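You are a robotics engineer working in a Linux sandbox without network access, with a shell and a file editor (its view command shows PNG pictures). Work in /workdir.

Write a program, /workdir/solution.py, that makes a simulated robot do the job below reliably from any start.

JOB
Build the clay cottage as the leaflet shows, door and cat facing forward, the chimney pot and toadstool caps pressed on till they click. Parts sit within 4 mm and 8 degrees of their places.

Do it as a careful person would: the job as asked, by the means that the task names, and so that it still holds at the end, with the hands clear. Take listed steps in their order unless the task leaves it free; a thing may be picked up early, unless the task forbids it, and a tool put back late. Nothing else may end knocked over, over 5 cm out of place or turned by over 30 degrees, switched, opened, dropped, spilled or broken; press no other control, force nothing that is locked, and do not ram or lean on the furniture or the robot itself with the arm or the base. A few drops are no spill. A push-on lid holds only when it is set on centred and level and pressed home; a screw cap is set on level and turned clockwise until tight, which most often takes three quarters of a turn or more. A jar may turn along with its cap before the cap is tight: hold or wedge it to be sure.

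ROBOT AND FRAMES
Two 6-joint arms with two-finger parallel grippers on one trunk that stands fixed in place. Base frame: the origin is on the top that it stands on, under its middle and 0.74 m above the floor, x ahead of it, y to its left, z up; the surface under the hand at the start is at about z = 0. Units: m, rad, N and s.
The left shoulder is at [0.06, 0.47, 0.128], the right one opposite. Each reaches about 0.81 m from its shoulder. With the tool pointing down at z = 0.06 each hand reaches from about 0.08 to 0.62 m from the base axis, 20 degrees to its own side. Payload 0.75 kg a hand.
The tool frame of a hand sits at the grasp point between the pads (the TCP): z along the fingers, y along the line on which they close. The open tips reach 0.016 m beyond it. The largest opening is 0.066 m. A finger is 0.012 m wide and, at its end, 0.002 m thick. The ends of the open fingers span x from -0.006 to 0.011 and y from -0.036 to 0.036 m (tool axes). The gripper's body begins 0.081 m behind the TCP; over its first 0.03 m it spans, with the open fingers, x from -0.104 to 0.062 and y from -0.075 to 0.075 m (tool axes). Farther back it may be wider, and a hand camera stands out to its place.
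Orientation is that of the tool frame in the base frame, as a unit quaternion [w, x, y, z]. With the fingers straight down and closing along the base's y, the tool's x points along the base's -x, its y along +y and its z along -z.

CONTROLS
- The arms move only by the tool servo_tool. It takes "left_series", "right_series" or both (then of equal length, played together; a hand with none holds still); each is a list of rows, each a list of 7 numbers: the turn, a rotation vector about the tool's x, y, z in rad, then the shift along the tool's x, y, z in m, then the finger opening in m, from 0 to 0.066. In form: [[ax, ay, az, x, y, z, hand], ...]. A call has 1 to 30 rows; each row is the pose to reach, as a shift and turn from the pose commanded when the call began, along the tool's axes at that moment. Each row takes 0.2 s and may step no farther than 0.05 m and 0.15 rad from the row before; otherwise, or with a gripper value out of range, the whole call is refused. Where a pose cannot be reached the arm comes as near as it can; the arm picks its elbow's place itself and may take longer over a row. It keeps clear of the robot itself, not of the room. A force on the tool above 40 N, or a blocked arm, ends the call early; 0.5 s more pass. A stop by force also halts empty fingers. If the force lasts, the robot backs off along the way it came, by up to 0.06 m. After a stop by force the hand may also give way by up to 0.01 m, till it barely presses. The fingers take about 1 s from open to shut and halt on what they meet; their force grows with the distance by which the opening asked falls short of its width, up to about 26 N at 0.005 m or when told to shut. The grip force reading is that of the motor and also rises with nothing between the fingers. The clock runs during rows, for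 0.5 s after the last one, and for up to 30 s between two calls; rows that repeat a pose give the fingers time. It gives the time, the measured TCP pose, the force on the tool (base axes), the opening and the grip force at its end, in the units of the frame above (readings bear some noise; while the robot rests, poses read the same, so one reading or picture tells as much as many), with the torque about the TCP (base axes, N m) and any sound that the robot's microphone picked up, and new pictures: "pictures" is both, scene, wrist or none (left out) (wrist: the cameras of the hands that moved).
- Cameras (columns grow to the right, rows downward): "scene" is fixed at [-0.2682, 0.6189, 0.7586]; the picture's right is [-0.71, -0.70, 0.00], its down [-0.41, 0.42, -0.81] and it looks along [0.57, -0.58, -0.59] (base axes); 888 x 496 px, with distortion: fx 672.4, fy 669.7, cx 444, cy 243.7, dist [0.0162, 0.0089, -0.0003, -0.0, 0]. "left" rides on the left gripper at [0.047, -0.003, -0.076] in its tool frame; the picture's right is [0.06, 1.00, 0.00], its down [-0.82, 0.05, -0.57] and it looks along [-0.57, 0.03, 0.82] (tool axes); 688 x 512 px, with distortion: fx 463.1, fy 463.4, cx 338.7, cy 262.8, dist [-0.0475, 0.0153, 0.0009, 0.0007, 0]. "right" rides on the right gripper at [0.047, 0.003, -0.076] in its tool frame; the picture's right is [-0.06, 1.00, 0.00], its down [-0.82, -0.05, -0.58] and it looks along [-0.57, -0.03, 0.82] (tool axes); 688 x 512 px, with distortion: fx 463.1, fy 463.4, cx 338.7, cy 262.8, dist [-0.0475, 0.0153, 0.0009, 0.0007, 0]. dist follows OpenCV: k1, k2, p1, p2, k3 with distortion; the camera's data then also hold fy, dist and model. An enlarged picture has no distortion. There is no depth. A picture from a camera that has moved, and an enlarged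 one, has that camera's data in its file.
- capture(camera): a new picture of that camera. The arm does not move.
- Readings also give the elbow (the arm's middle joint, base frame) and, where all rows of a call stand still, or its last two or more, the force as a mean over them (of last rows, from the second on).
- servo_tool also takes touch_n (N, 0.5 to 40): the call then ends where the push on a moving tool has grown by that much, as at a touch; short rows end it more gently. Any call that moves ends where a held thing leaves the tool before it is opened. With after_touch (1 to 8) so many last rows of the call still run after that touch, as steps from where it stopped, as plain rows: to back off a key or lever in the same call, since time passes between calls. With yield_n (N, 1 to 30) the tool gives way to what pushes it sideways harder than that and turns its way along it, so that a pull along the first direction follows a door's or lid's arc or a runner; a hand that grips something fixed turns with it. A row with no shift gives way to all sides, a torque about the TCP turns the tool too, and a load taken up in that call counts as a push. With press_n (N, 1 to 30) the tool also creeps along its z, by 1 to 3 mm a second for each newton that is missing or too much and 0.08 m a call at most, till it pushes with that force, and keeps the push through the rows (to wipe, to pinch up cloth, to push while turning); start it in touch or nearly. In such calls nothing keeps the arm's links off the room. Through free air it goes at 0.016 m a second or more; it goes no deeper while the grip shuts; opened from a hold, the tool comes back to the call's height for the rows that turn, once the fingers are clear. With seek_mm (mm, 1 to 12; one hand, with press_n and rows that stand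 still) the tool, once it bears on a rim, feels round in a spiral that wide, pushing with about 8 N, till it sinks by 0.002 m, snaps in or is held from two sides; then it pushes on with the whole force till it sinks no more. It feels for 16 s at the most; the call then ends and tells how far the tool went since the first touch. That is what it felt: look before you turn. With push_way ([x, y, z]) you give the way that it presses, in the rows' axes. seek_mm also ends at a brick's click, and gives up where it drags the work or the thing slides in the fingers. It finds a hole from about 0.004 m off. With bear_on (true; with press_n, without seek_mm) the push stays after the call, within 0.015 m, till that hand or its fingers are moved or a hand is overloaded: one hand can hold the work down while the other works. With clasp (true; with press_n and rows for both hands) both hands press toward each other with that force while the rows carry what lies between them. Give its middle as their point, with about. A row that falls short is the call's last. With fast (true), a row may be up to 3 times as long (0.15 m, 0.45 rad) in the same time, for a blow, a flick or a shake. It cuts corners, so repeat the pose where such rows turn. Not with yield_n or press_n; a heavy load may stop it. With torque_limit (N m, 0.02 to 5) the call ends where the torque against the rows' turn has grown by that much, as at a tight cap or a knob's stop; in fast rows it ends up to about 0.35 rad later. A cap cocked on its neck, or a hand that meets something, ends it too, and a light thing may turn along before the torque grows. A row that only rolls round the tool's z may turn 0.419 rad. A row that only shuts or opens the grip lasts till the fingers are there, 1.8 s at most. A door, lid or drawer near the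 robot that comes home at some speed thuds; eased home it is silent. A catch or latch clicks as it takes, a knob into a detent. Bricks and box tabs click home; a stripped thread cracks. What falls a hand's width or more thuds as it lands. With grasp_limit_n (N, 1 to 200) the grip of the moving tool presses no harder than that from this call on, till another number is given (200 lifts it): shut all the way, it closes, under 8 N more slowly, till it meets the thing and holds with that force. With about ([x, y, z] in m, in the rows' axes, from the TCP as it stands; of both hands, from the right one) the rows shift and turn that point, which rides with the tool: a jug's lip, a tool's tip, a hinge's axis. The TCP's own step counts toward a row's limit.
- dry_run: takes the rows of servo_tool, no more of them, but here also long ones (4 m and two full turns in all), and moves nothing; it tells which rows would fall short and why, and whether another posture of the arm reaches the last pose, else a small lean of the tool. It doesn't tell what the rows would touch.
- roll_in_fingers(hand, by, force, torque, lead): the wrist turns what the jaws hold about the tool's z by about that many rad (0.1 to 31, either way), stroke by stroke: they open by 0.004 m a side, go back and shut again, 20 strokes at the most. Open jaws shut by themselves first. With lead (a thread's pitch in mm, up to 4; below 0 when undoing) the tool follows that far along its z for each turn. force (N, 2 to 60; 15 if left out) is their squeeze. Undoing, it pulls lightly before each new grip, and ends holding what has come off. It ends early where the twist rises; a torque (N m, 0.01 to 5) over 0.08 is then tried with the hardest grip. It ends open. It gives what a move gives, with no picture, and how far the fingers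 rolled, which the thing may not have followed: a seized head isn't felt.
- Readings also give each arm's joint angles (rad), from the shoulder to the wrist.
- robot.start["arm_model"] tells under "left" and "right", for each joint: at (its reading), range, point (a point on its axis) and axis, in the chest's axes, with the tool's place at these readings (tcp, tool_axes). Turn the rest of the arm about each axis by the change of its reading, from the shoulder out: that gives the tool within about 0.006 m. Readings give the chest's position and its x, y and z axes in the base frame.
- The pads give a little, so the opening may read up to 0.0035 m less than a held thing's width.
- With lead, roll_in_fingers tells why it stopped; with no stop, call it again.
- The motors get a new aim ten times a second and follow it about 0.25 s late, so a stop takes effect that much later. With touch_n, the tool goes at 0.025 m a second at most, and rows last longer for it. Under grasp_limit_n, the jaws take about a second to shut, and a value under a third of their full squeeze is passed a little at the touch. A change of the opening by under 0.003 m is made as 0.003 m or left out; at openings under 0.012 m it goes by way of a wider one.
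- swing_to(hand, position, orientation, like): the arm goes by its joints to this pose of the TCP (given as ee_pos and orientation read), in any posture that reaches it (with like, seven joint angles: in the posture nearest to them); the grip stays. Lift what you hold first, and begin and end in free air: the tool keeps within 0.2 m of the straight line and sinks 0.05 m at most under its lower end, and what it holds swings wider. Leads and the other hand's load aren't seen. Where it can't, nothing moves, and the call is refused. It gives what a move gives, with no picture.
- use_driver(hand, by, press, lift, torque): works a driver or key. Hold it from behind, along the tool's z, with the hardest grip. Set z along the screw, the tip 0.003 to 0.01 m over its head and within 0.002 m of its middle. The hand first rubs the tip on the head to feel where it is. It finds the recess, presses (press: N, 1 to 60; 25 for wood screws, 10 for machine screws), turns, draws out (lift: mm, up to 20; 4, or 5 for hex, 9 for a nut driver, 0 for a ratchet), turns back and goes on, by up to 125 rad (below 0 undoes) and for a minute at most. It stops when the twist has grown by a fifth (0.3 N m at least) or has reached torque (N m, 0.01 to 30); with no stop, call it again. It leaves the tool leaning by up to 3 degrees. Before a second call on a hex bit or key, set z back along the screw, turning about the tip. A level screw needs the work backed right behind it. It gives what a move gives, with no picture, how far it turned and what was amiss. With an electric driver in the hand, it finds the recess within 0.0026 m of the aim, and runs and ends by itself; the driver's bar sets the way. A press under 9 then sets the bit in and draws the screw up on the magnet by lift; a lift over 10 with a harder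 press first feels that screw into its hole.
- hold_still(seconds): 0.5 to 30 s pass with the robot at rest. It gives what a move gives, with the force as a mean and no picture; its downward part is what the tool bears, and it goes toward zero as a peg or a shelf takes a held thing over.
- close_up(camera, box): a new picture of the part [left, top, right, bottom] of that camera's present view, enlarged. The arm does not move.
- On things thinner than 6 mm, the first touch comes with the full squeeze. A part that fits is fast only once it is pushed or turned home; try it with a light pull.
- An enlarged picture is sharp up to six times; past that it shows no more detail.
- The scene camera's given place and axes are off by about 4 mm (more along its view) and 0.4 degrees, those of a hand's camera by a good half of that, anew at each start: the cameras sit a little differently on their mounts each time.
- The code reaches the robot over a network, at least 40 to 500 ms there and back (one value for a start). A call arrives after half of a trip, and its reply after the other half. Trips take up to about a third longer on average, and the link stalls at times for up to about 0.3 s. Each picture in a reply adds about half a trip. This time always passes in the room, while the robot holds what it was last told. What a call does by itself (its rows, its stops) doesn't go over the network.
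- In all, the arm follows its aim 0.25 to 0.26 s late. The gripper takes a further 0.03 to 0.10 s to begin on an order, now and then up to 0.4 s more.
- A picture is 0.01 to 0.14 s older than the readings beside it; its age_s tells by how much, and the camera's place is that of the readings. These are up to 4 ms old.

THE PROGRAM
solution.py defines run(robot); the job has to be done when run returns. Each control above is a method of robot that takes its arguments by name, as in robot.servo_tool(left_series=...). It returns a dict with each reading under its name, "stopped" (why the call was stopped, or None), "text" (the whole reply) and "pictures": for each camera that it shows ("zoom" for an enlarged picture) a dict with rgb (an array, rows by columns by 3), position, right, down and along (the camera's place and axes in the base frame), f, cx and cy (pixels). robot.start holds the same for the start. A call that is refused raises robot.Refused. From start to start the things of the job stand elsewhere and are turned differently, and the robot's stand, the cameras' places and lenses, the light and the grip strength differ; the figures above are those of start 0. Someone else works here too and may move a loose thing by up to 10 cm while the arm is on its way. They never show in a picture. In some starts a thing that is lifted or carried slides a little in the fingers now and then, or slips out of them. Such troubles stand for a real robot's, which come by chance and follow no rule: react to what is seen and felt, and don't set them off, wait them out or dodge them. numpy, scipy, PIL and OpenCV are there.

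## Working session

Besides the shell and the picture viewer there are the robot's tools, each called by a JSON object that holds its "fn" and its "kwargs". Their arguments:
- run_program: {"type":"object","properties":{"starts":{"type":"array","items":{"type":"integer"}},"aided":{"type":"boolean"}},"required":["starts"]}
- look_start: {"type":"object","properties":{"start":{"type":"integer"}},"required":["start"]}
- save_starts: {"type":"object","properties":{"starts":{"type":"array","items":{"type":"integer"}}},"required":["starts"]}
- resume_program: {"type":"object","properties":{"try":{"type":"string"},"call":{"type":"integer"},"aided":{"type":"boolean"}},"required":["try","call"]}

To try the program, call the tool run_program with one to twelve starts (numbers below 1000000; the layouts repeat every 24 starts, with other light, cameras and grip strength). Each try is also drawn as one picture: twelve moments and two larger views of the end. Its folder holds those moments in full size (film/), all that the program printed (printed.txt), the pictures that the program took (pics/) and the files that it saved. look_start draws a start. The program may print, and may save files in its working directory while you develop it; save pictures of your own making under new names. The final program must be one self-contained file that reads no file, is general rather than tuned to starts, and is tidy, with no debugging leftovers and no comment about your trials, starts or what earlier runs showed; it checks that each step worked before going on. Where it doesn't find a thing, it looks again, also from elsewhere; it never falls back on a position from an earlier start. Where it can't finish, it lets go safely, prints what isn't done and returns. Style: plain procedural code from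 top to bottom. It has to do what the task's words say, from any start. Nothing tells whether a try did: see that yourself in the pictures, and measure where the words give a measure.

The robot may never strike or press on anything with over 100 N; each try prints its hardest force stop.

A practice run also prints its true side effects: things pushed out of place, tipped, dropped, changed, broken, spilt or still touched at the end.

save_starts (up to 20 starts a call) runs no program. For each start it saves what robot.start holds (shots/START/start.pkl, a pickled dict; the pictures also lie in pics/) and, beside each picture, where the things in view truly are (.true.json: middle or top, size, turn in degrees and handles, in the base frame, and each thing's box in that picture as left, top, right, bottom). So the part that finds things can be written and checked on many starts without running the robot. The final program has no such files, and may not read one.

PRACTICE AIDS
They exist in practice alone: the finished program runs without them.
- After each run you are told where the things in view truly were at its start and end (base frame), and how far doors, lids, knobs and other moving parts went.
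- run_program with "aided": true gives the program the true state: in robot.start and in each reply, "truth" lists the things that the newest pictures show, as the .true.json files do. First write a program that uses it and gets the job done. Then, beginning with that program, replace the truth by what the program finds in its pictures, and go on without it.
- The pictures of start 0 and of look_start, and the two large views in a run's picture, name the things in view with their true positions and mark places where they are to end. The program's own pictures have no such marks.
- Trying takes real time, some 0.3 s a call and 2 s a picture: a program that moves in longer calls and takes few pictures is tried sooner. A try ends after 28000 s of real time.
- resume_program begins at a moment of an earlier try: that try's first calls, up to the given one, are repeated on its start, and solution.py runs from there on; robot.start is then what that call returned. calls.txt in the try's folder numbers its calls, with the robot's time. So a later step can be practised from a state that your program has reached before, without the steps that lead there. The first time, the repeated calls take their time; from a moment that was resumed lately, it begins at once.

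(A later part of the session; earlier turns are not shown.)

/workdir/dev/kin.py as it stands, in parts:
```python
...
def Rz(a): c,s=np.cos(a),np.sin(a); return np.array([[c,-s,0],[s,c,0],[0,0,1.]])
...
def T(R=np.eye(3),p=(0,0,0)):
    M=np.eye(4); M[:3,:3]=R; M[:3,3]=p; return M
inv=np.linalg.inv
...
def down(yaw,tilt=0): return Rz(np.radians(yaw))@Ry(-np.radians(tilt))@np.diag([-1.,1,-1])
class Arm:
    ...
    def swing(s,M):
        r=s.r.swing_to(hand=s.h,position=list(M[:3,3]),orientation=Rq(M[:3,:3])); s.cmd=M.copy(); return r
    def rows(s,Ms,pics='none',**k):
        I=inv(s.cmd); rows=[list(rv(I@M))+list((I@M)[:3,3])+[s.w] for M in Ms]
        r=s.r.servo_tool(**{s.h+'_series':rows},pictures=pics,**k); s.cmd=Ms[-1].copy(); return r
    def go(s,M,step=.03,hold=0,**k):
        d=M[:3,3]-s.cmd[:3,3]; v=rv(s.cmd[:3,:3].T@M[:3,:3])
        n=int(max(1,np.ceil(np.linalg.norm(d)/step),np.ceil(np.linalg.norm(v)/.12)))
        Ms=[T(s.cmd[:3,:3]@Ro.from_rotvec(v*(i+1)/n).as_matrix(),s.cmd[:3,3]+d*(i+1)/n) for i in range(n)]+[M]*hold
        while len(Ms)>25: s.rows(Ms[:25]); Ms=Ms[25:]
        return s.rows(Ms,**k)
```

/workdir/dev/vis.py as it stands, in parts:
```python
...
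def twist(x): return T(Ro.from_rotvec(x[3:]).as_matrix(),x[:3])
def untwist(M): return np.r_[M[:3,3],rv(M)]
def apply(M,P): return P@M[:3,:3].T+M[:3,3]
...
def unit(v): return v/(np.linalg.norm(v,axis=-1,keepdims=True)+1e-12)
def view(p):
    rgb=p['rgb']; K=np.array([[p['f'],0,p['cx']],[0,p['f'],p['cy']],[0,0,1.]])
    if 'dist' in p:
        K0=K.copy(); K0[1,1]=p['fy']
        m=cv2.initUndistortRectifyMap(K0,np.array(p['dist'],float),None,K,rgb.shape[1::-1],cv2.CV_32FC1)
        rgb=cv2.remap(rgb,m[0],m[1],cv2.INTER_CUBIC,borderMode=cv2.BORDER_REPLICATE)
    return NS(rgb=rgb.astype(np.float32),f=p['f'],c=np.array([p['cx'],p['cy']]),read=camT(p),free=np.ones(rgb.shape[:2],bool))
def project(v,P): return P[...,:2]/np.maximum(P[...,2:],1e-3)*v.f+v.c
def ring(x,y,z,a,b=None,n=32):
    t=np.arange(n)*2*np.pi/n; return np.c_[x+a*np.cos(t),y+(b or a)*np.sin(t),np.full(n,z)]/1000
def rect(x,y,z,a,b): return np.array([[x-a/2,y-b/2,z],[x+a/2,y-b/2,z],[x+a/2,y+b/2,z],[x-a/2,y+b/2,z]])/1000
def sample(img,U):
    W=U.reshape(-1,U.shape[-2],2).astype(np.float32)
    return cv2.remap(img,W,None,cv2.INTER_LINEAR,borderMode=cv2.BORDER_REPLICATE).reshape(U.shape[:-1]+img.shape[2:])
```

View /workdir/v/a.png

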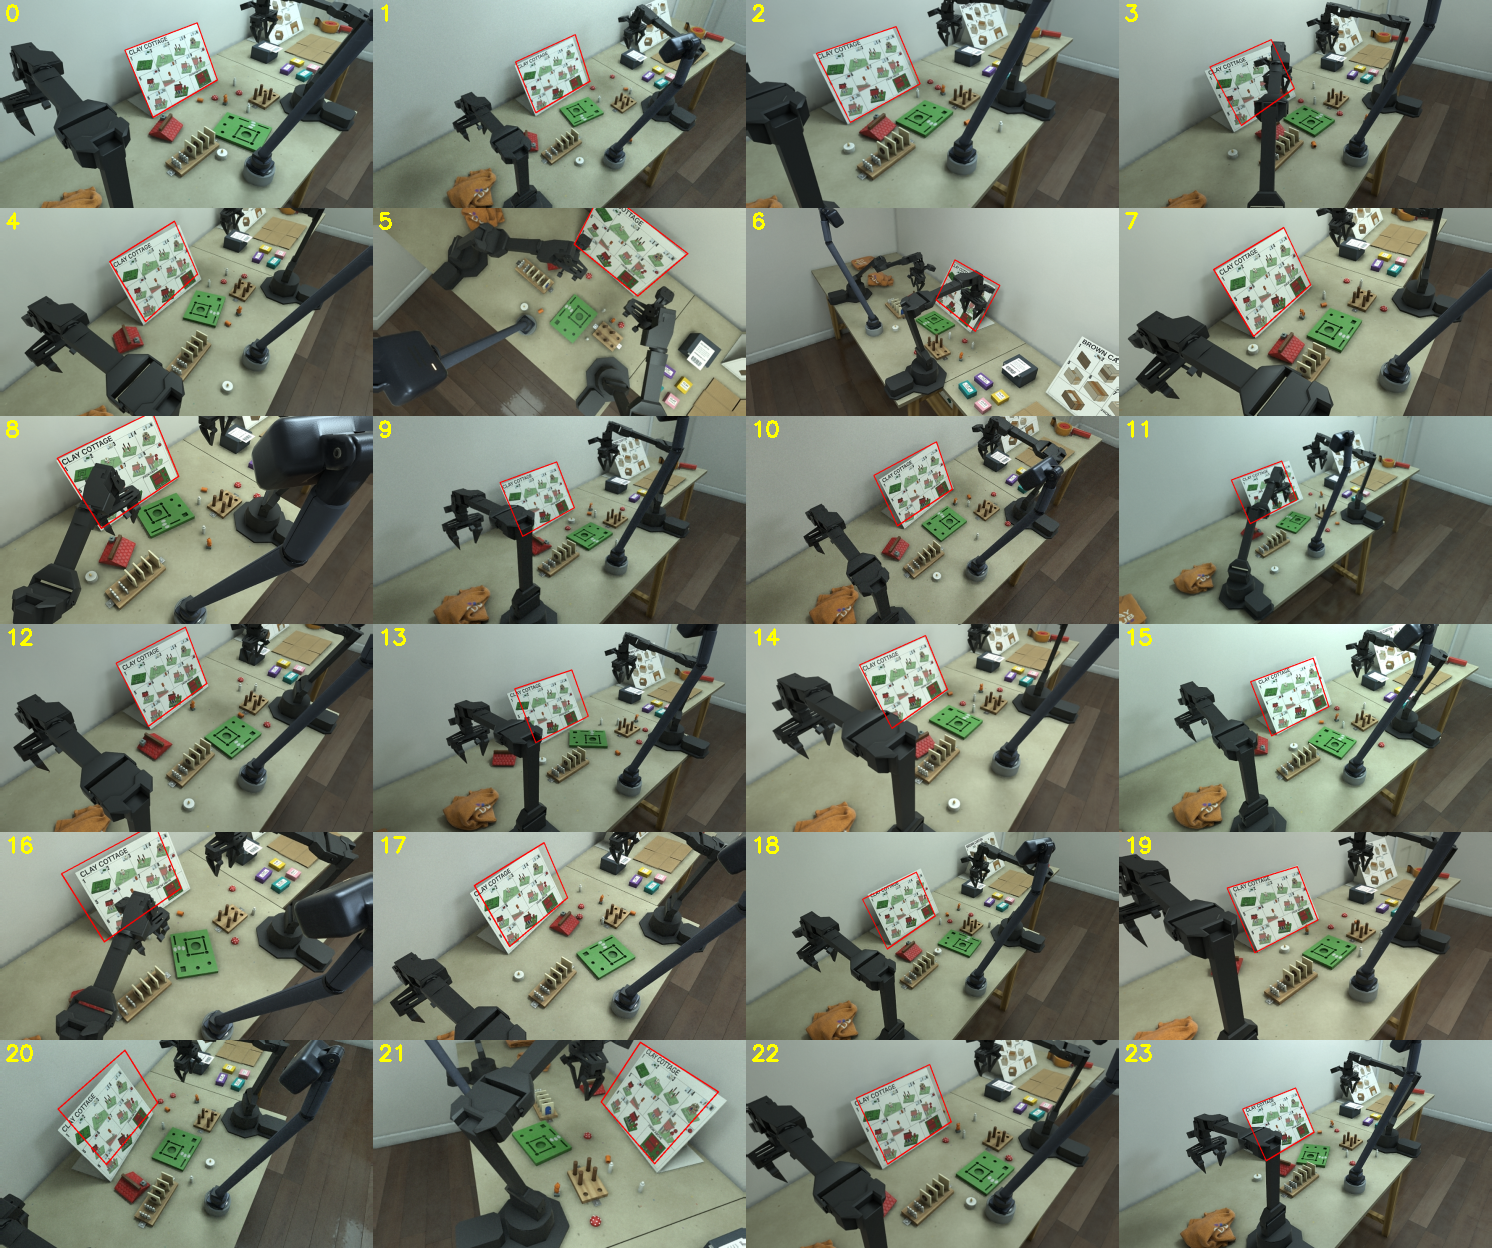

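```bash
cd /workdir
cat > dev/trk.py <<'E'
from vis import *
def solid(points,colour,mark=False,creases=False):
    hull=ConvexHull(points); eq=hull.equations
    i=np.repeat(np.arange(len(eq)),3); j=hull.neighbors.ravel(); k=np.tile(np.arange(3),len(eq))
    ends=np.c_[hull.simplices[i,(k+1)%3],hull.simplices[i,(k+2)%3]]; bend=np.sum(eq[i,:3]*eq[j,:3],1); keep=(i<j)&(bend<.99999)
    centre=(points.min(0)+points.max(0))/2
    return NS(points=points,colour=colour,mark=mark,ends=ends[keep],sides=np.stack([eq[i[keep]],eq[j[keep]]]),sharp=(bend[keep]<.6)&creases,
              planes=eq[np.unique(eq.round(5),axis=0,return_index=True)[1]],centre=centre,radius=np.linalg.norm(points-centre,axis=1).max())
def block(x,y,z0,z1,a,b,bevel=0):
    if not bevel: return np.vstack([rect(x,y,z0,a,b),rect(x,y,z1,a,b)])
    c=1.2*bevel
    return np.vstack([rect(x,y,z0,a-c,b-c),rect(x,y,z1,a-c,b-c)]+[rect(x,y,z,a-u,b-c+u) for z in(z0+c/2,z1-c/2) for u in(0,c)])
def lathe(x,y,profile,n=32): return np.vstack([ring(x,y,z,r,n=n) for r,z in profile])
def rod(x,y,z0,z1,r,bevel=0): return lathe(x,y,[(r-bevel,z0),(r,z0+bevel),(r,z1-bevel),(r-bevel,z1)] if bevel else [(r,z0),(r,z1)])
def egg(x,y,z,a,b,c): return np.vstack([ring(x,y,z+c*np.sin(t),a*np.cos(t),b*np.cos(t),16) for t in np.linspace(-1.4,1.4,9)])
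def flat(points,colour,normal=(0,0,1)): return solid(np.vstack([points+np.multiply(normal,d) for d in(2e-5,4e-5)]),colour,mark=True)
def hidden(eye,P,s,grow=0.):
    D=P-eye; t=np.clip(D@(s.centre-eye)/np.sum(D*D,1),0,1)
    near=np.flatnonzero(np.linalg.norm(eye+t[:,None]*D-s.centre,axis=1)<s.radius+2*abs(grow))
    out=np.zeros(len(P),bool)
    if len(near):
        rate=D[near]@s.planes[:,:3].T; gap=s.planes[:,:3]@eye+s.planes[:,3]-grow; t=-gap/np.where(abs(rate)<1e-12,1e-12,rate)
        out[near]=np.where(rate<-1e-12,t,0).max(1)<np.where(rate>-1e-12,t,1).min(1).clip(None,1)
    return out
def outline(v,X,solids,others=(),spacing=4):
    eye=inv(X)[:3,3]; rows=[]
    for k,s in enumerate(solids):
        front=s.sides[...,:3]@eye+s.sides[...,3]>0; rim=front[0]!=front[1]; use=rim|(front[0]&s.sharp)
        V=apply(X,s.points); E=s.ends[use]; good=(V[E,2]>.01).all(1); E=E[good]; rim=rim[use][good]
        if not len(E): continue
        U=project(v,V); L=np.minimum(np.linalg.norm(U[E[:,1]]-U[E[:,0]],axis=1),4000); C=np.cumsum(L); at=np.arange(spacing/2,C[-1],spacing)
        e=np.searchsorted(C,at); t=1-(C[e]-at)/L[e]; a,b=E[e].T
        t=t*V[a,2]/(t*V[a,2]+(1-t)*V[b,2]); P=s.points[a]+t[:,None]*(s.points[b]-s.points[a])
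        n=unit(U[b]-U[a])[:,::-1]*[1,-1]; n*=np.sign(np.sum(n*(U[a]-project(v,apply(X,s.centre))),1)+1e-9)[:,None]
        rows.append(np.c_[P,n,np.full(len(P),k),rim[e],a,b,t])
    A=np.vstack(rows+[np.zeros((0,10))]); u=project(v,apply(X,A[:,:3])); H,W=v.free.shape
    A=A[(u[:,0]>3)&(u[:,0]<W-4)&(u[:,1]>3)&(u[:,1]<H-4)]; u=project(v,apply(X,A[:,:3])).astype(int); A=A[v.free[u[:,1],u[:,0]]]
    P,n,k=A[:,:3],A[:,3:5],A[:,5].astype(int); ok=np.ones(len(A),bool); same=A[:,6]==0
    beyond=P+np.c_[n,np.zeros(len(n))]@X[:3,:3]*(apply(X,P)[:,2:]*2.5/v.f); beyond=eye+(beyond-eye)*3
    colours=np.array([s.colour for s in solids])[k]
    for j,s in enumerate(solids):
        if not s.mark:
            ok&=(k==j)|~hidden(eye,P,s,-1e-5)
            if (colours==s.colour).any(): same|=(k!=j)&(colours==s.colour)&hidden(eye,beyond,s)
    for Y,parts in others:
        M=inv(Y)@X; e,Q=inv(Y)[:3,3],apply(M,P+unit(eye-P)*.003)
        for s in parts:
            if not s.mark: ok&=~hidden(e,Q,s,.001)
    return NS(P=P[ok],n=n[ok],k=k[ok],colour=colours[ok],same=same[ok],bary=A[ok,7:])
def draw(v,items,scale=1,box=None):
    im=np.clip(v.rgb,0,255).astype(np.uint8)[:,:,::-1].copy(); x0,y0=(box or (0,0))[:2]
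    if box: im=im[box[1]:box[3],box[0]:box[2]]
    im=cv2.resize(im,None,fx=scale,fy=scale,interpolation=cv2.INTER_CUBIC)
    for X,m in items:
        o=outline(v,X,m,spacing=5/scale)
        for u,s in zip((project(v,apply(X,o.P))-[x0,y0]+.5)*scale-.5,o.same): cv2.circle(im,tuple(np.int32(u*16)),10,(255,255,0) if s else (255,0,255),-1,cv2.LINE_AA,4)
    return im
E
cat > solution.py <<'E'
import sys,pickle,time; sys.path.insert(0,'/workdir/dev')
from trk import *
def run(robot):
    out=[]; v=view(robot.start['pictures']['scene'])
    def zoom(cam,c,half):
        v=view(robot.capture(camera=cam)['pictures'][cam]) if cam!='scene' else view(robot.start['pictures']['scene'])
        u=project(v,apply(inv(v.read),np.array(c)))
        r=robot.close_up(camera=cam,box=[int(max(0,u[0]-half)),int(max(0,u[1]-half*.5)),int(u[0]+half),int(u[1]+half*.5)])
        out.append(r['pictures']['zoom'])
    for c in [(.329,-.238,.026),(.4,-.19,.01),(.215,.15,.03),(.215,.04,.04),(.14,.02,.02),(.22,-.33,.03)]: zoom('scene',c,70)
    a=Arm(robot,'right'); b=Arm(robot,'left')
    def side(arm,c,yaw,dist,half,z=.075):
        R=down(yaw,38); p=np.array(c)-Rz(np.radians(yaw))@[dist,0,0]; p[2]=z
        arm.swing(T(R,p+[0,0,.1])); arm.go(T(R,p)); zoom(arm.h,c,half); arm.go(T(R,p+[0,0,.12]))
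    side(b,(.215,.175,.03),-90,.16,110,.06)
    side(b,(.383,.071,.025),-69,.2,130,.05)
    side(b,(.14,.02,.018),-80,.17,70,.09)
    b.swing(T(down(0),[.3,.45,.2]))
    side(a,(.329,-.238,.026),70,.2,90,.1)
    side(a,(.4,-.19,.01),40,.17,100,.08)
    side(a,(.215,.004,.04),90,.17,150,.07)
    pickle.dump(out,open('G.pkl','wb'))
E
```

```text
(no output)
```

{"fn": "run_program", "kwargs": {"starts": [0]}}

```text
start 0: the program ran to its end; ended at 47 s after 37 calls; force stops 0; side effects: none; picture: runs/011_start0/film.png
truly, at the start (base frame, m): cottage lawn middle [0.162, -0.131, 0.008], turned 13.0 degrees; battery tea light middle [0.14, 0.02, 0.018], turned 72.0 degrees; blue door wall middle [0.215, 0.004, 0.039], turned 0.0 degrees; window wall middle [0.215, 0.039, 0.039], turned 0.0 degrees; window wall middle [0.215, 0.073, 0.039], turned 0.0 degrees; window wall middle [0.215, 0.107, 0.039], turned 0.0 degrees; corner log middle [0.196, -0.346, 0.039], turned -90.0 degrees; corner log middle [0.196, -0.39, 0.039], turned -90.0 degrees; corner log middle [0.244, -0.346, 0.039], turned -90.0 degrees; corner log middle [0.244, -0.39, 0.039], turned -90.0 degrees; cottage roof middle [0.383, 0.071, 0.028], turned -69.0 degrees; toadstool stem middle [0.392, -0.391, 0.023], turned 164.0 degrees; toadstool stem middle [0.221, -0.26, 0.023], turned 39.0 degrees; picket fence middle [0.215, 0.175, 0.024], turned 0.0 degrees; picket fence middle [0.215, 0.141, 0.024], turned 0.0 degrees; cat figure middle [0.329, -0.238, 0.026], turned 105.0 degrees
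truly, at the end (base frame, m): cottage lawn middle [0.162, -0.131, 0.008], turned 13.0 degrees; battery tea light middle [0.14, 0.02, 0.018], turned 72.0 degrees; blue door wall middle [0.215, 0.004, 0.039], turned 0.0 degrees; window wall middle [0.215, 0.039, 0.039], turned 0.0 degrees; window wall middle [0.215, 0.073, 0.039], turned 0.0 degrees; window wall middle [0.215, 0.107, 0.039], turned 0.0 degrees; corner log middle [0.196, -0.346, 0.039], turned -90.0 degrees; corner log middle [0.196, -0.39, 0.039], turned -90.0 degrees; corner log middle [0.244, -0.346, 0.039], turned -90.0 degrees; corner log middle [0.244, -0.39, 0.039], turned -90.0 degrees; cottage roof middle [0.383, 0.071, 0.028], turned -69.0 degrees; toadstool stem middle [0.392, -0.391, 0.023], turned 164.0 degrees; toadstool stem middle [0.221, -0.26, 0.023], turned 39.0 degrees; picket fence middle [0.215, 0.175, 0.024], turned 0.0 degrees; picket fence middle [0.215, 0.141, 0.024], turned 0.0 degrees; cat figure middle [0.329, -0.238, 0.026], turned 105.0 degrees
```

```bash
cd /workdir; python3 -c "
import pickle,cv2,numpy as np,glob
G=pickle.load(open(sorted(glob.glob('runs/*/G.pkl'))[-1],'rb'))
im=[p['rgb'][:,:,::-1] for p in G[6:]]; print([(p['f'],p['rgb'].shape) for p in G])
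cv2.imwrite('v/a.png',np.vstack([np.hstack(im[0:3]),np.hstack(im[3:6])]))
"
```

```text
[(4270.3, (498, 888, 3)), (4265.3, (498, 888, 3)), (4267.8, (498, 888, 3)), (4265.3, (498, 888, 3)), (4270.3, (498, 888, 3)), (4277.8, (498, 888, 3)), (1442.7, (510, 688, 3)), (1218.3, (510, 688, 3)), (2269.5, (510, 688, 3)), (1764.4, (510, 688, 3)), (1587.1, (510, 688, 3)), (1055.1, (510, 688, 3))]
```

View /workdir/v/a.png

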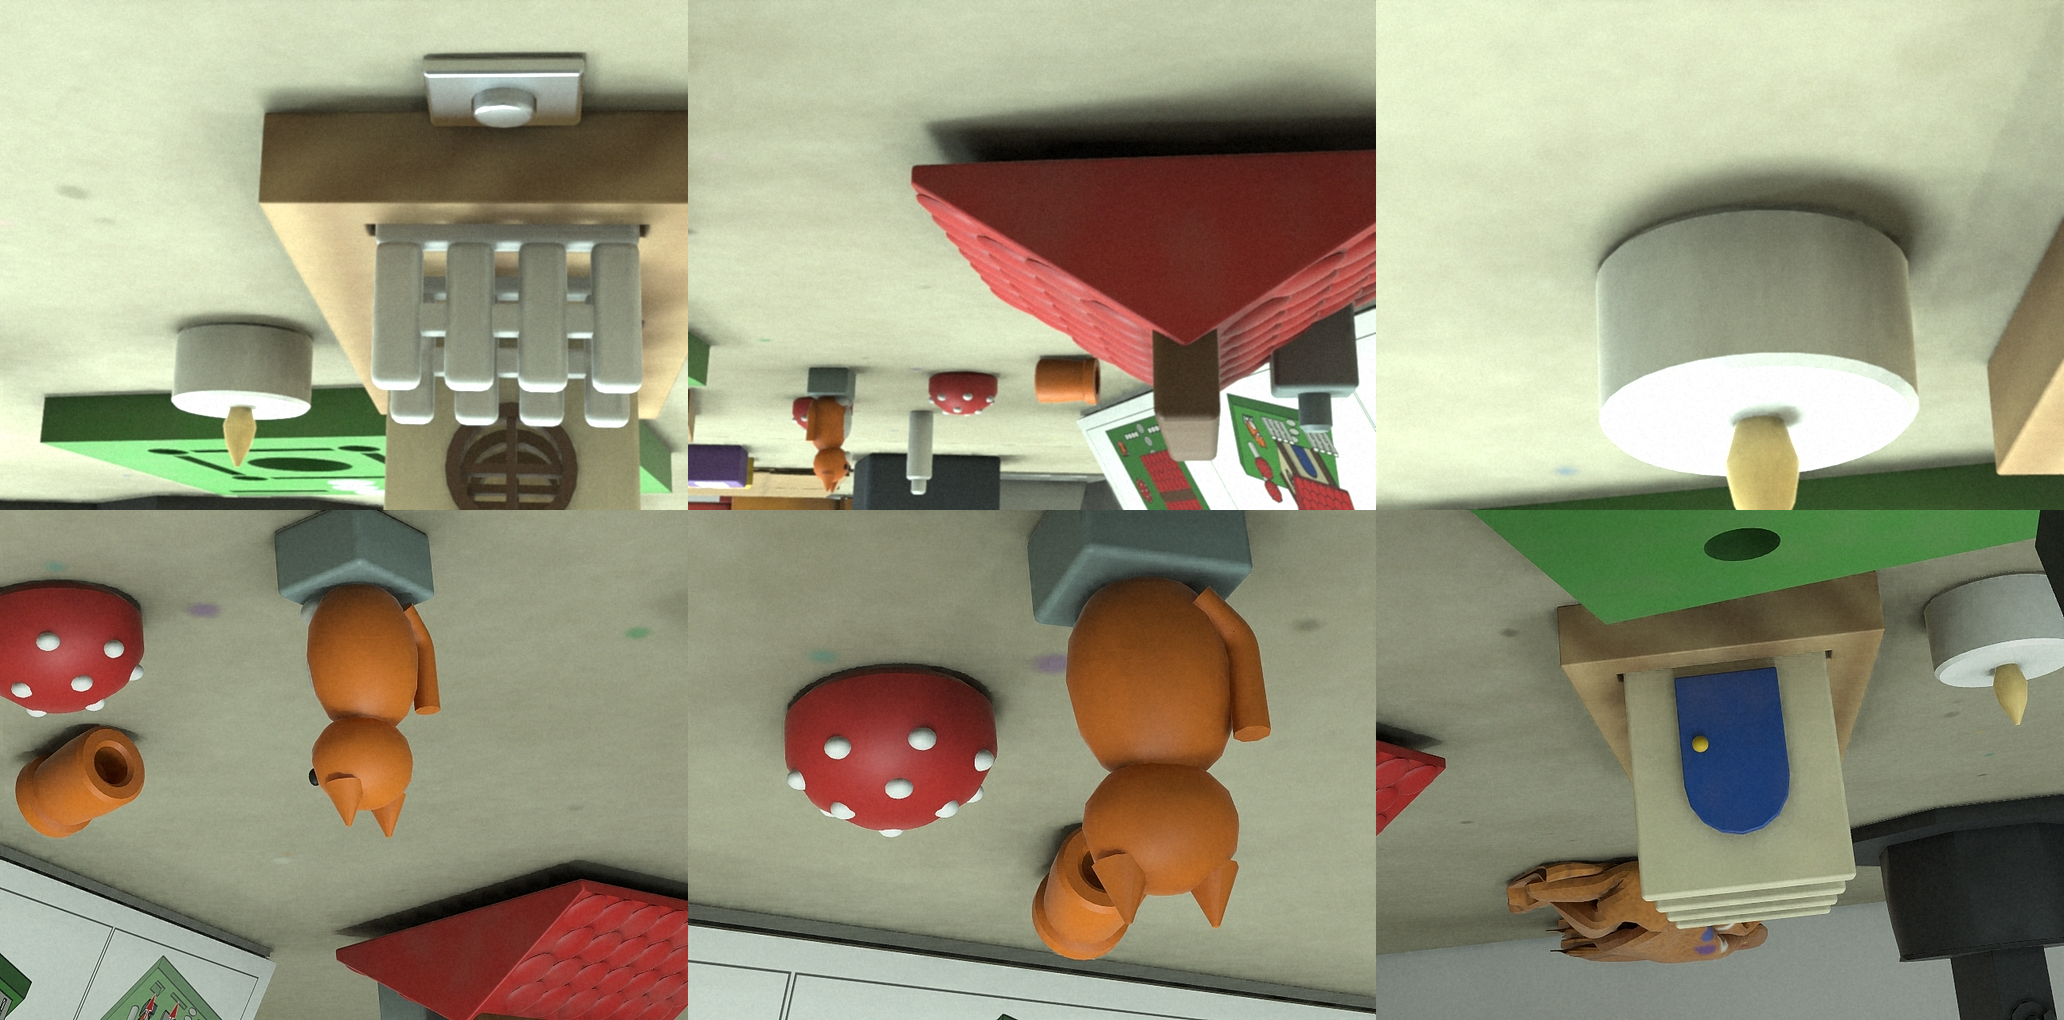

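```bash
cd /workdir; cat >> dev/trk.py <<'E'
# class: centre and spread of log(r/g), log(b/g); range of log brightness; all against the table's colour
COLOURS={'green':(-.68,-.55,.25,.25,-1.9,.6),'red':(1.05,.25,.42,.2,-2,.3),'orange':(.68,-.8,.2,.32,-1.5,.2),'brown':(.3,-.15,.14,.16,-1.9,-.55),
 'wood':(.22,-.24,.08,.13,-.9,.25),'cream':(0,-.06,.05,.06,-.7,.6),'white':(-.01,.15,.06,.055,-.45,1),'slate':(-.15,.17,.09,.1,-1.2,.05),
 'blue':(-.65,.9,.35,.35,-2,0),'black':(0,.17,.15,.15,-3,-.85),'yellow':(.08,-.35,.08,.18,-.2,.6)}
def tone(v,rgb):
    L=np.log((rgb+6)/(v.table+6)); return np.stack([L[...,0]-L[...,1],L[...,2]-L[...,1],L[...,1]],-1)
def likeness(t,colour):
    u,w,su,sw,lo,hi=COLOURS[colour]; d=((t[...,0]-u)/su)**2+((t[...,1]-w)/sw)**2+((np.clip(t[...,2],lo,hi)-t[...,2])/.15)**2
    return 1/(1+(d/3)**2)
def profiles(v,X,o,reach):
    u=project(v,apply(X,o.P)); s=np.arange(-reach-3,reach+4); U=u[:,None]+s[:,None]*o.n[:,None]; along=o.n[:,None,::-1]*[1,-1]
    I=sum(sample(v.rgb,U+k*along) for k in(-1.3,0,1.3))/3; t=tone(v,I)
    inner,outer=(t[:,:-6]+t[:,1:-5])/2,(t[:,6:]+t[:,5:-1])/2
    step=t[:,4:-2]-t[:,2:-4]; size=np.sqrt(step**2@[1.5,1.5,1]); fit=np.zeros(size.shape)
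    for c in set(o.colour):
        k=o.colour==c
        if c=='hole': fit[k]=likeness(outer[k],'green')*np.clip(step[k,:,2]*10,0,1)*np.clip((outer[k,:,2]-inner[k,:,2])*6,0,1)
        else: fit[k]=(.1+.9*likeness(inner[k],c))*np.where(o.same[k,None],.6,1-.7*likeness(outer[k],c))
    score=size/(size+.15)*fit*(sample(v.free.astype(np.float32),U[:,3:-3])>.99)
    return u,score,(np.maximum(I,0)/255)**2.2
def edges(v,X,o,reach):
    u,score,light=profiles(v,X,o,reach); i=np.arange(len(u))[:,None]
    k=(score*np.exp(-.5*(np.arange(-reach,reach+1)/reach)**2)).argmax(1)[:,None]
    W=light[i,k+np.arange(7)]; W=W/(W.mean(1,keepdims=True)+.005); g=np.sum(np.diff(W,axis=1)*(W[:,4:6].mean(1)-W[:,1:3].mean(1))[:,None],2)
    g=np.maximum(g-.25*g[:,1:5].max(1,keepdims=True),0)*[.3,1,1,1,1,.3]+1e-9
    return u+o.n*(k[:,0]-reach+g@np.arange(-2.5,3)/g.sum(1))[:,None],score[i,k][:,0]
def slopes(v,X,o):
    Q=apply(X,o.P); g=(np.c_[o.n,-np.sum(o.n*Q[:,:2],1)/Q[:,2]]*v.f/Q[:,2:])@X[:3,:3]
    return np.c_[g,np.cross(o.P,g)]
def track(v,X0,solids,cov,others=(),spacing=4):
    rng=np.random.default_rng(0); o=outline(v,X0,solids,others,spacing*1.5)
    if len(o.P)<12: return None
    J=slopes(v,X0,o); root=np.linalg.cholesky(cov+1e-12*np.eye(6)); B=J@root
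    reach=int(np.clip(3*np.percentile(np.linalg.norm(B,axis=1),80),4,45)); score=profiles(v,X0,o,reach)[1].astype(np.float32)
    z=rng.normal(size=(1500,6)); z[0]=0; i=np.arange(len(B)); spread=np.linalg.inv(np.linalg.cholesky(np.eye(6)+B.T@B/len(B)/1)).T
    for blur in np.geomspace(max(reach/7,1),1,4):
        S=cv2.GaussianBlur(cv2.dilate(score,np.ones((1,2*int(blur/2)+1))),(0,1),blur); S=np.pad(S-S.mean(1,keepdims=True),((0,0),(1,1)))
        worth=S[i,np.clip(np.rint(z@B.T)+reach+1,0,2*reach+2).astype(int)].mean(1)-.002*np.sum(z*z,1); best=z[np.argsort(-worth)[:40]]
        spread=np.linalg.inv(np.linalg.cholesky(4*np.eye(6)+B.T@B/len(B)/(blur*.5)**2)).T
        z=np.vstack([best,np.repeat(best,20,0)+rng.normal(size=(800,6))@spread.T])
    X=X0@twist(root@best[0]); prior=inv(cov+1e-12*np.eye(6))
    for reach in (5,3,2):
        o=outline(v,X,solids,others,spacing)
        if len(o.P)<12: return None
        goal,score=edges(v,X,o,reach)
        for _ in range(4):
            r=np.sum((goal-project(v,apply(X,o.P)))*o.n,1); J=slopes(v,X,o); w=score/(1+(r/(.3*reach))**2)*.15*spacing/4/.35**2
            info=J.T@(J*w[:,None]); X=X@twist(np.linalg.solve(info+prior,J.T@(w*r)-prior@untwist(inv(X0)@X)))
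    d=untwist(inv(X0)@X)
    return NS(X=X,info=info,cov=inv(info+prior),score=float(np.mean(score*(abs(r)<1.2))),count=len(r),stray=float(np.sqrt(d@prior@d)),o=o,goal=goal,weight=w,r=r,hit=score*(abs(r)<1.2))
def spread(*s): return np.diag(np.r_[np.array(s[:3])/1000,np.radians(s[3:])]**2)
E
cat > /tmp/shape.py <<'E'
import sys,pickle,glob,json; sys.path.insert(0,'/workdir/dev')
from trk import *
from PIL import Image
from scipy.optimize import least_squares
np.set_printoptions(linewidth=200,precision=2,suppress=True)
G=pickle.load(open(sorted(glob.glob('runs/011*/G.pkl'))[-1],'rb'))
def load(f):
    p=json.load(open(f+'.json')); p['rgb']=np.array(Image.open(f+'.png').convert('RGB')); return p
V=[view(p) for p in G]+[view(load(f'runs/004_start0/pics/00{i}_zoom')) for i in (7,8,9)]
Z=pickle.load(open('runs/006_start0/Z.pkl','rb')); V+=[view(Z[i]['pictures']['right']) for i in (4,5,6)]
for i,v in enumerate(V):
    v.table=np.array([205,215,180.]) if i in(6,7,8) else np.array([148,150,124.]) if i in(9,10,11,15,16,17) else np.array([138,152,132.])
def cone(a,r,b): return np.vstack([ring(*a,r,n=10),np.array([b])/1000])
def stick(a,b,r): return np.vstack([ring(*a,r,n=10),ring(*b,r,n=10)])
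def upright(P,y): return np.c_[P[:,0],np.full(len(P),y/1000),P[:,1]]
def at(x,y,yaw=0,z=0): return T(Rz(np.radians(yaw)),[x,y,z])
def cat(p): return [(block(0,0,0,p[0],22,18,1),'slate'),(lathe(0,p[1],[(p[2],p[0]),(p[3],p[0]+5),(p[4],p[0]+10),(p[5],p[0]+17),(p[6],p[0]+23)],16),'orange'),
  (egg(0,p[7],p[8],p[9],p[10],p[11]),'orange')]+[(cone((s*p[12],p[13],p[14]),3.2,(s*p[15],p[13],52)),'orange') for s in(-1,1)]+[(stick((p[16],p[17],p[18]),(p[19],p[20],p[21]),2.2),'orange')]
def cap(p): return [(lathe(0,0,[(p[0],0),(p[0],p[1]),(p[2],10),(p[3],13),(p[4],15.5),(3,p[5])]),'red')]
def pot(p): return [(rod(0,0,0,p[0],p[1],.8),'orange'),(rod(0,0,p[0]-p[2],p[0],p[3],.8),'orange')]
def stem(p): return [(rod(0,0,0,p[0],p[1],.8),'white'),(rod(0,0,p[0]-1,46,p[2],.8),'white')]
def light(p): return [(rod(0,0,0,p[0],p[1],.8),'white'),(lathe(0,0,[(p[2],p[0]),(p[3],p[4]),(.4,36)],12),'yellow')]
def roof(p): return [(np.vstack([block(0,0,p[0],p[1],104,104),rect(0,0,p[2],104,.5)]),'red'),(block(0,0,p[2]-4,p[3],p[4],p[5],1.2),'brown'),(block(p[6],p[7],15,p[8],p[9],p[9],1.2),'slate'),(rod(p[6],p[7],p[8]-1,p[11],p[10],.8),'slate')]
def rack(p):
    S=[(block(0,p[0],0,16,p[1],p[2]),'wood')]+[(block(0,p[3]*k,5,73,52,6,.8),'cream') for k in range(4)]
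    S+=[(block(0,p[3]*k,5,p[4],44,6,.8),'white') for k in(4,5)]+[(block(x*p[5],p[3]*k,p[4],43,p[6],p[7],1),'white') for k in(4,5) for x in(-1.5,-.5,.5,1.5)]
    S+=[(block(0,p[3]*k,p[8],p[9],40,3),'white') for k in(4,5)]
    S+=[(upright(ring(0,p[10],0,p[11]),p[3]*k+3.5)+[0,0,0],'brown') for k in(1,2,3)]
    S+=[(upright(np.vstack([ring(0,p[12],0,p[13]),rect(0,p[14]+1,0,2*p[13],2)]),-4.5),'blue')]
    return [(np.vstack([P,P+[0,1e-4,0]]) if c in('brown','blue') else P,c) for P,c in S]
def stand(p): return [(block(0,p[0],0,16,p[1],p[2]),'wood')]+[(rod(a*24,b*22,5,73,p[3],.8),'brown') for a in(-1,1) for b in(-1,1)]
potT=at(.421,-.173,0,.009)@T(Rz(np.radians(22))@Ry(np.pi/2))@T(p=[0,0,-.013])
J={'cat':(cat,[11,0,5.5,8,9,8.5,6,-1,39,8.5,8,7.5,5,-1,44,5.5,3,9,16,3,10,28],[(i,at(.329,-.238,105)) for i in(0,9,10,15)]),
'cap':(cap,[15,6,14,11.5,8,17.5],[(i,at(.37,-.2)) for i in(1,10,14)]),
'pot':(pot,[26,8,4,9],[(i,potT) for i in(1,14,16)]),
'stem':(stem,[40,7,4],[(14,at(.392,-.391)),(14,at(.221,-.26))]),
'light':(light,[20,19,2.5,3.8,26],[(i,at(.14,.02)) for i in(4,8,12)]),
'roof':(roof,[6,9,38,54,86,11,30,30,42,18,4,50],[(i,at(.383,.071,-69)) for i in(13,7)]),
'rack':(rack,[85,76,206,34.2,18,12,7.5,6,28,33,48,12,38,12,16],[(i,at(.215,.0043)) for i in(2,3,12,6,11)]),
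'stand':(stand,[-22,88,128,7],[(i,at(.22,-.368)) for i in(14,5,17)])}
def start(v,X,m):
    o=outline(v,X,m,spacing=6); u=project(v,apply(X,o.P)); t=tone(v,cv2.GaussianBlur(v.rgb,(0,0),2)); R=int(v.f*(.09 if v.f<2300 else .02)); st=max(2,R//30)
    D=np.array([(a,b) for a in range(-R,R+1,st) for b in range(-R,R+1,st)]); S=0; d=.002*v.f/X[2,3]
    for c in set(o.colour)-{'cream'}:
        k=(o.colour==c)&~o.same
        if k.any(): L=likeness(t,c).astype(np.float32); S=S+(sample(L,(u-d*o.n)[k][None]+D[:,None])-sample(L,(u+d*o.n)[k][None]+D[:,None])).sum(1)
    d=D[np.argmax(S)]; return T(Ro.from_rotvec([-d[1]/v.f,d[0]/v.f,0]).as_matrix())@X
tiles=[]
for name in sys.argv[1:]:
    fn,p0,vs=J[name]; p0=np.array(p0,float); p=p0.copy(); mk=lambda p:[solid(P,c,creases=c=='wood') for P,c in fn(p)]
    Xs=[start(V[i],inv(V[i].read)@W,mk(p)) for i,W in vs]; cov=lambda i:spread(2,2,2,.4,.4,.6) if V[i].read[2,3]>.5 else spread(3,3,3,1.5,1.5,1.5)
    Xs=[track(V[i],X,mk(p),cov(i)).X for (i,W),X in zip(vs,Xs)]; X0=[X.copy() for X in Xs]
    for reach in (14,12,10,8,6,5,4,3,3):
        m=mk(p); O=[outline(V[i],X,m) for (i,_),X in zip(vs,Xs)]; E=[edges(V[i],X,o,reach) for (i,_),X,o in zip(vs,Xs,O)]
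        def res(x):
            S=fn(x[:len(p)]); off=np.cumsum([0]+[len(s[0]) for s in S]); A=np.vstack([s[0] for s in S]); r=[(x[:len(p)]-p0)*.3]
            for j,((i,_),X,o,(g,sc)) in enumerate(zip(vs,Xs,O,E)):
                a,b,t=o.bary.T; P=A[off[o.k]+a.astype(int)]*(1-t[:,None])+A[off[o.k]+b.astype(int)]*t[:,None]; Y=X@twist(x[len(p)+6*j:][:6]/1000)
                r+=[np.sum((project(V[i],apply(Y,P))-g)*o.n,1)*np.sqrt(sc),untwist(inv(X0[j])@Y)/np.sqrt(np.diag(cov(i)))*2]
            return np.concatenate(r)
        s=least_squares(res,np.r_[p,np.zeros(6*len(vs))],loss='cauchy',f_scale=reach/5,max_nfev=15); Xs=[X@twist(s.x[len(p)+6*j:][:6]/1000) for j,X in enumerate(Xs)]; p=s.x[:len(p)]
    print(name,p,[e[1].mean().round(2).item() for e in E],(V[vs[0][0]].read@Xs[0])[:3,3]*1000)
    for (i,_),X in zip(vs,Xs):
        u=project(V[i],apply(X,outline(V[i],X,mk(p)).P)); lo=np.maximum(u.min(0)-10,0).astype(int); hi=(u.max(0)+10).astype(int); s=376/max(hi-lo)
        im=draw(V[i],[(X,mk(p))],s,(*lo,*hi)); t=np.zeros((380,380,3),np.uint8); t[:im.shape[0],:im.shape[1]]=im; tiles.append(t)
while len(tiles)%5: tiles.append(tiles[0]*0)
cv2.imwrite('v/a.png',np.vstack([np.hstack(tiles[i:i+5]) for i in range(0,len(tiles),5)]))
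E
python3 /tmp/shape.py cat cap pot stem light roof rack stand
```

```text
cat [10.03 -0.26  4.52  8.52  9.56  8.59  5.59 -2.13 39.05  9.15  7.81  7.88  5.64 -2.09 44.    5.16  5.3   5.93 14.31  2.19  9.66 27.71] [0.48, 0.49, 0.41, 0.42] [ 330.64 -237.23    3.55]
cap [15.54  6.12 13.34  9.7   6.13 16.67] [0.57, 0.14, 0.61] [ 375.56 -216.16   22.16]
pot [25.23  8.52  5.04  9.37] [0.6, 0.66, 0.65] [ 412.39 -177.56   11.92]
stem [37.84  6.95  3.76] [0.33, 0.36] [ 395.57 -390.57    2.29]
light [19.27 19.02  2.95  4.66 25.79] [0.47, 0.32, 0.49] [143.6   19.25  -0.77]
roof [ 6.51 11.65 42.27 55.62 99.86 11.91 36.38 30.25 40.4  19.89  4.01 49.56] [0.61, 0.51] [391.31  66.97  -5.12]
rack [ 85.69  80.31 200.98  34.3   17.74  12.06   7.72   5.3   27.44  34.19  47.39  14.06  44.79  13.13  16.58] [0.41, 0.43, 0.42, 0.18, 0.41] [221.37   1.34  -4.72]
stand [-22.16  87.68 127.73   7.05] [0.57, 0.59, 0.49] [ 224.27 -368.46    1.12]
```

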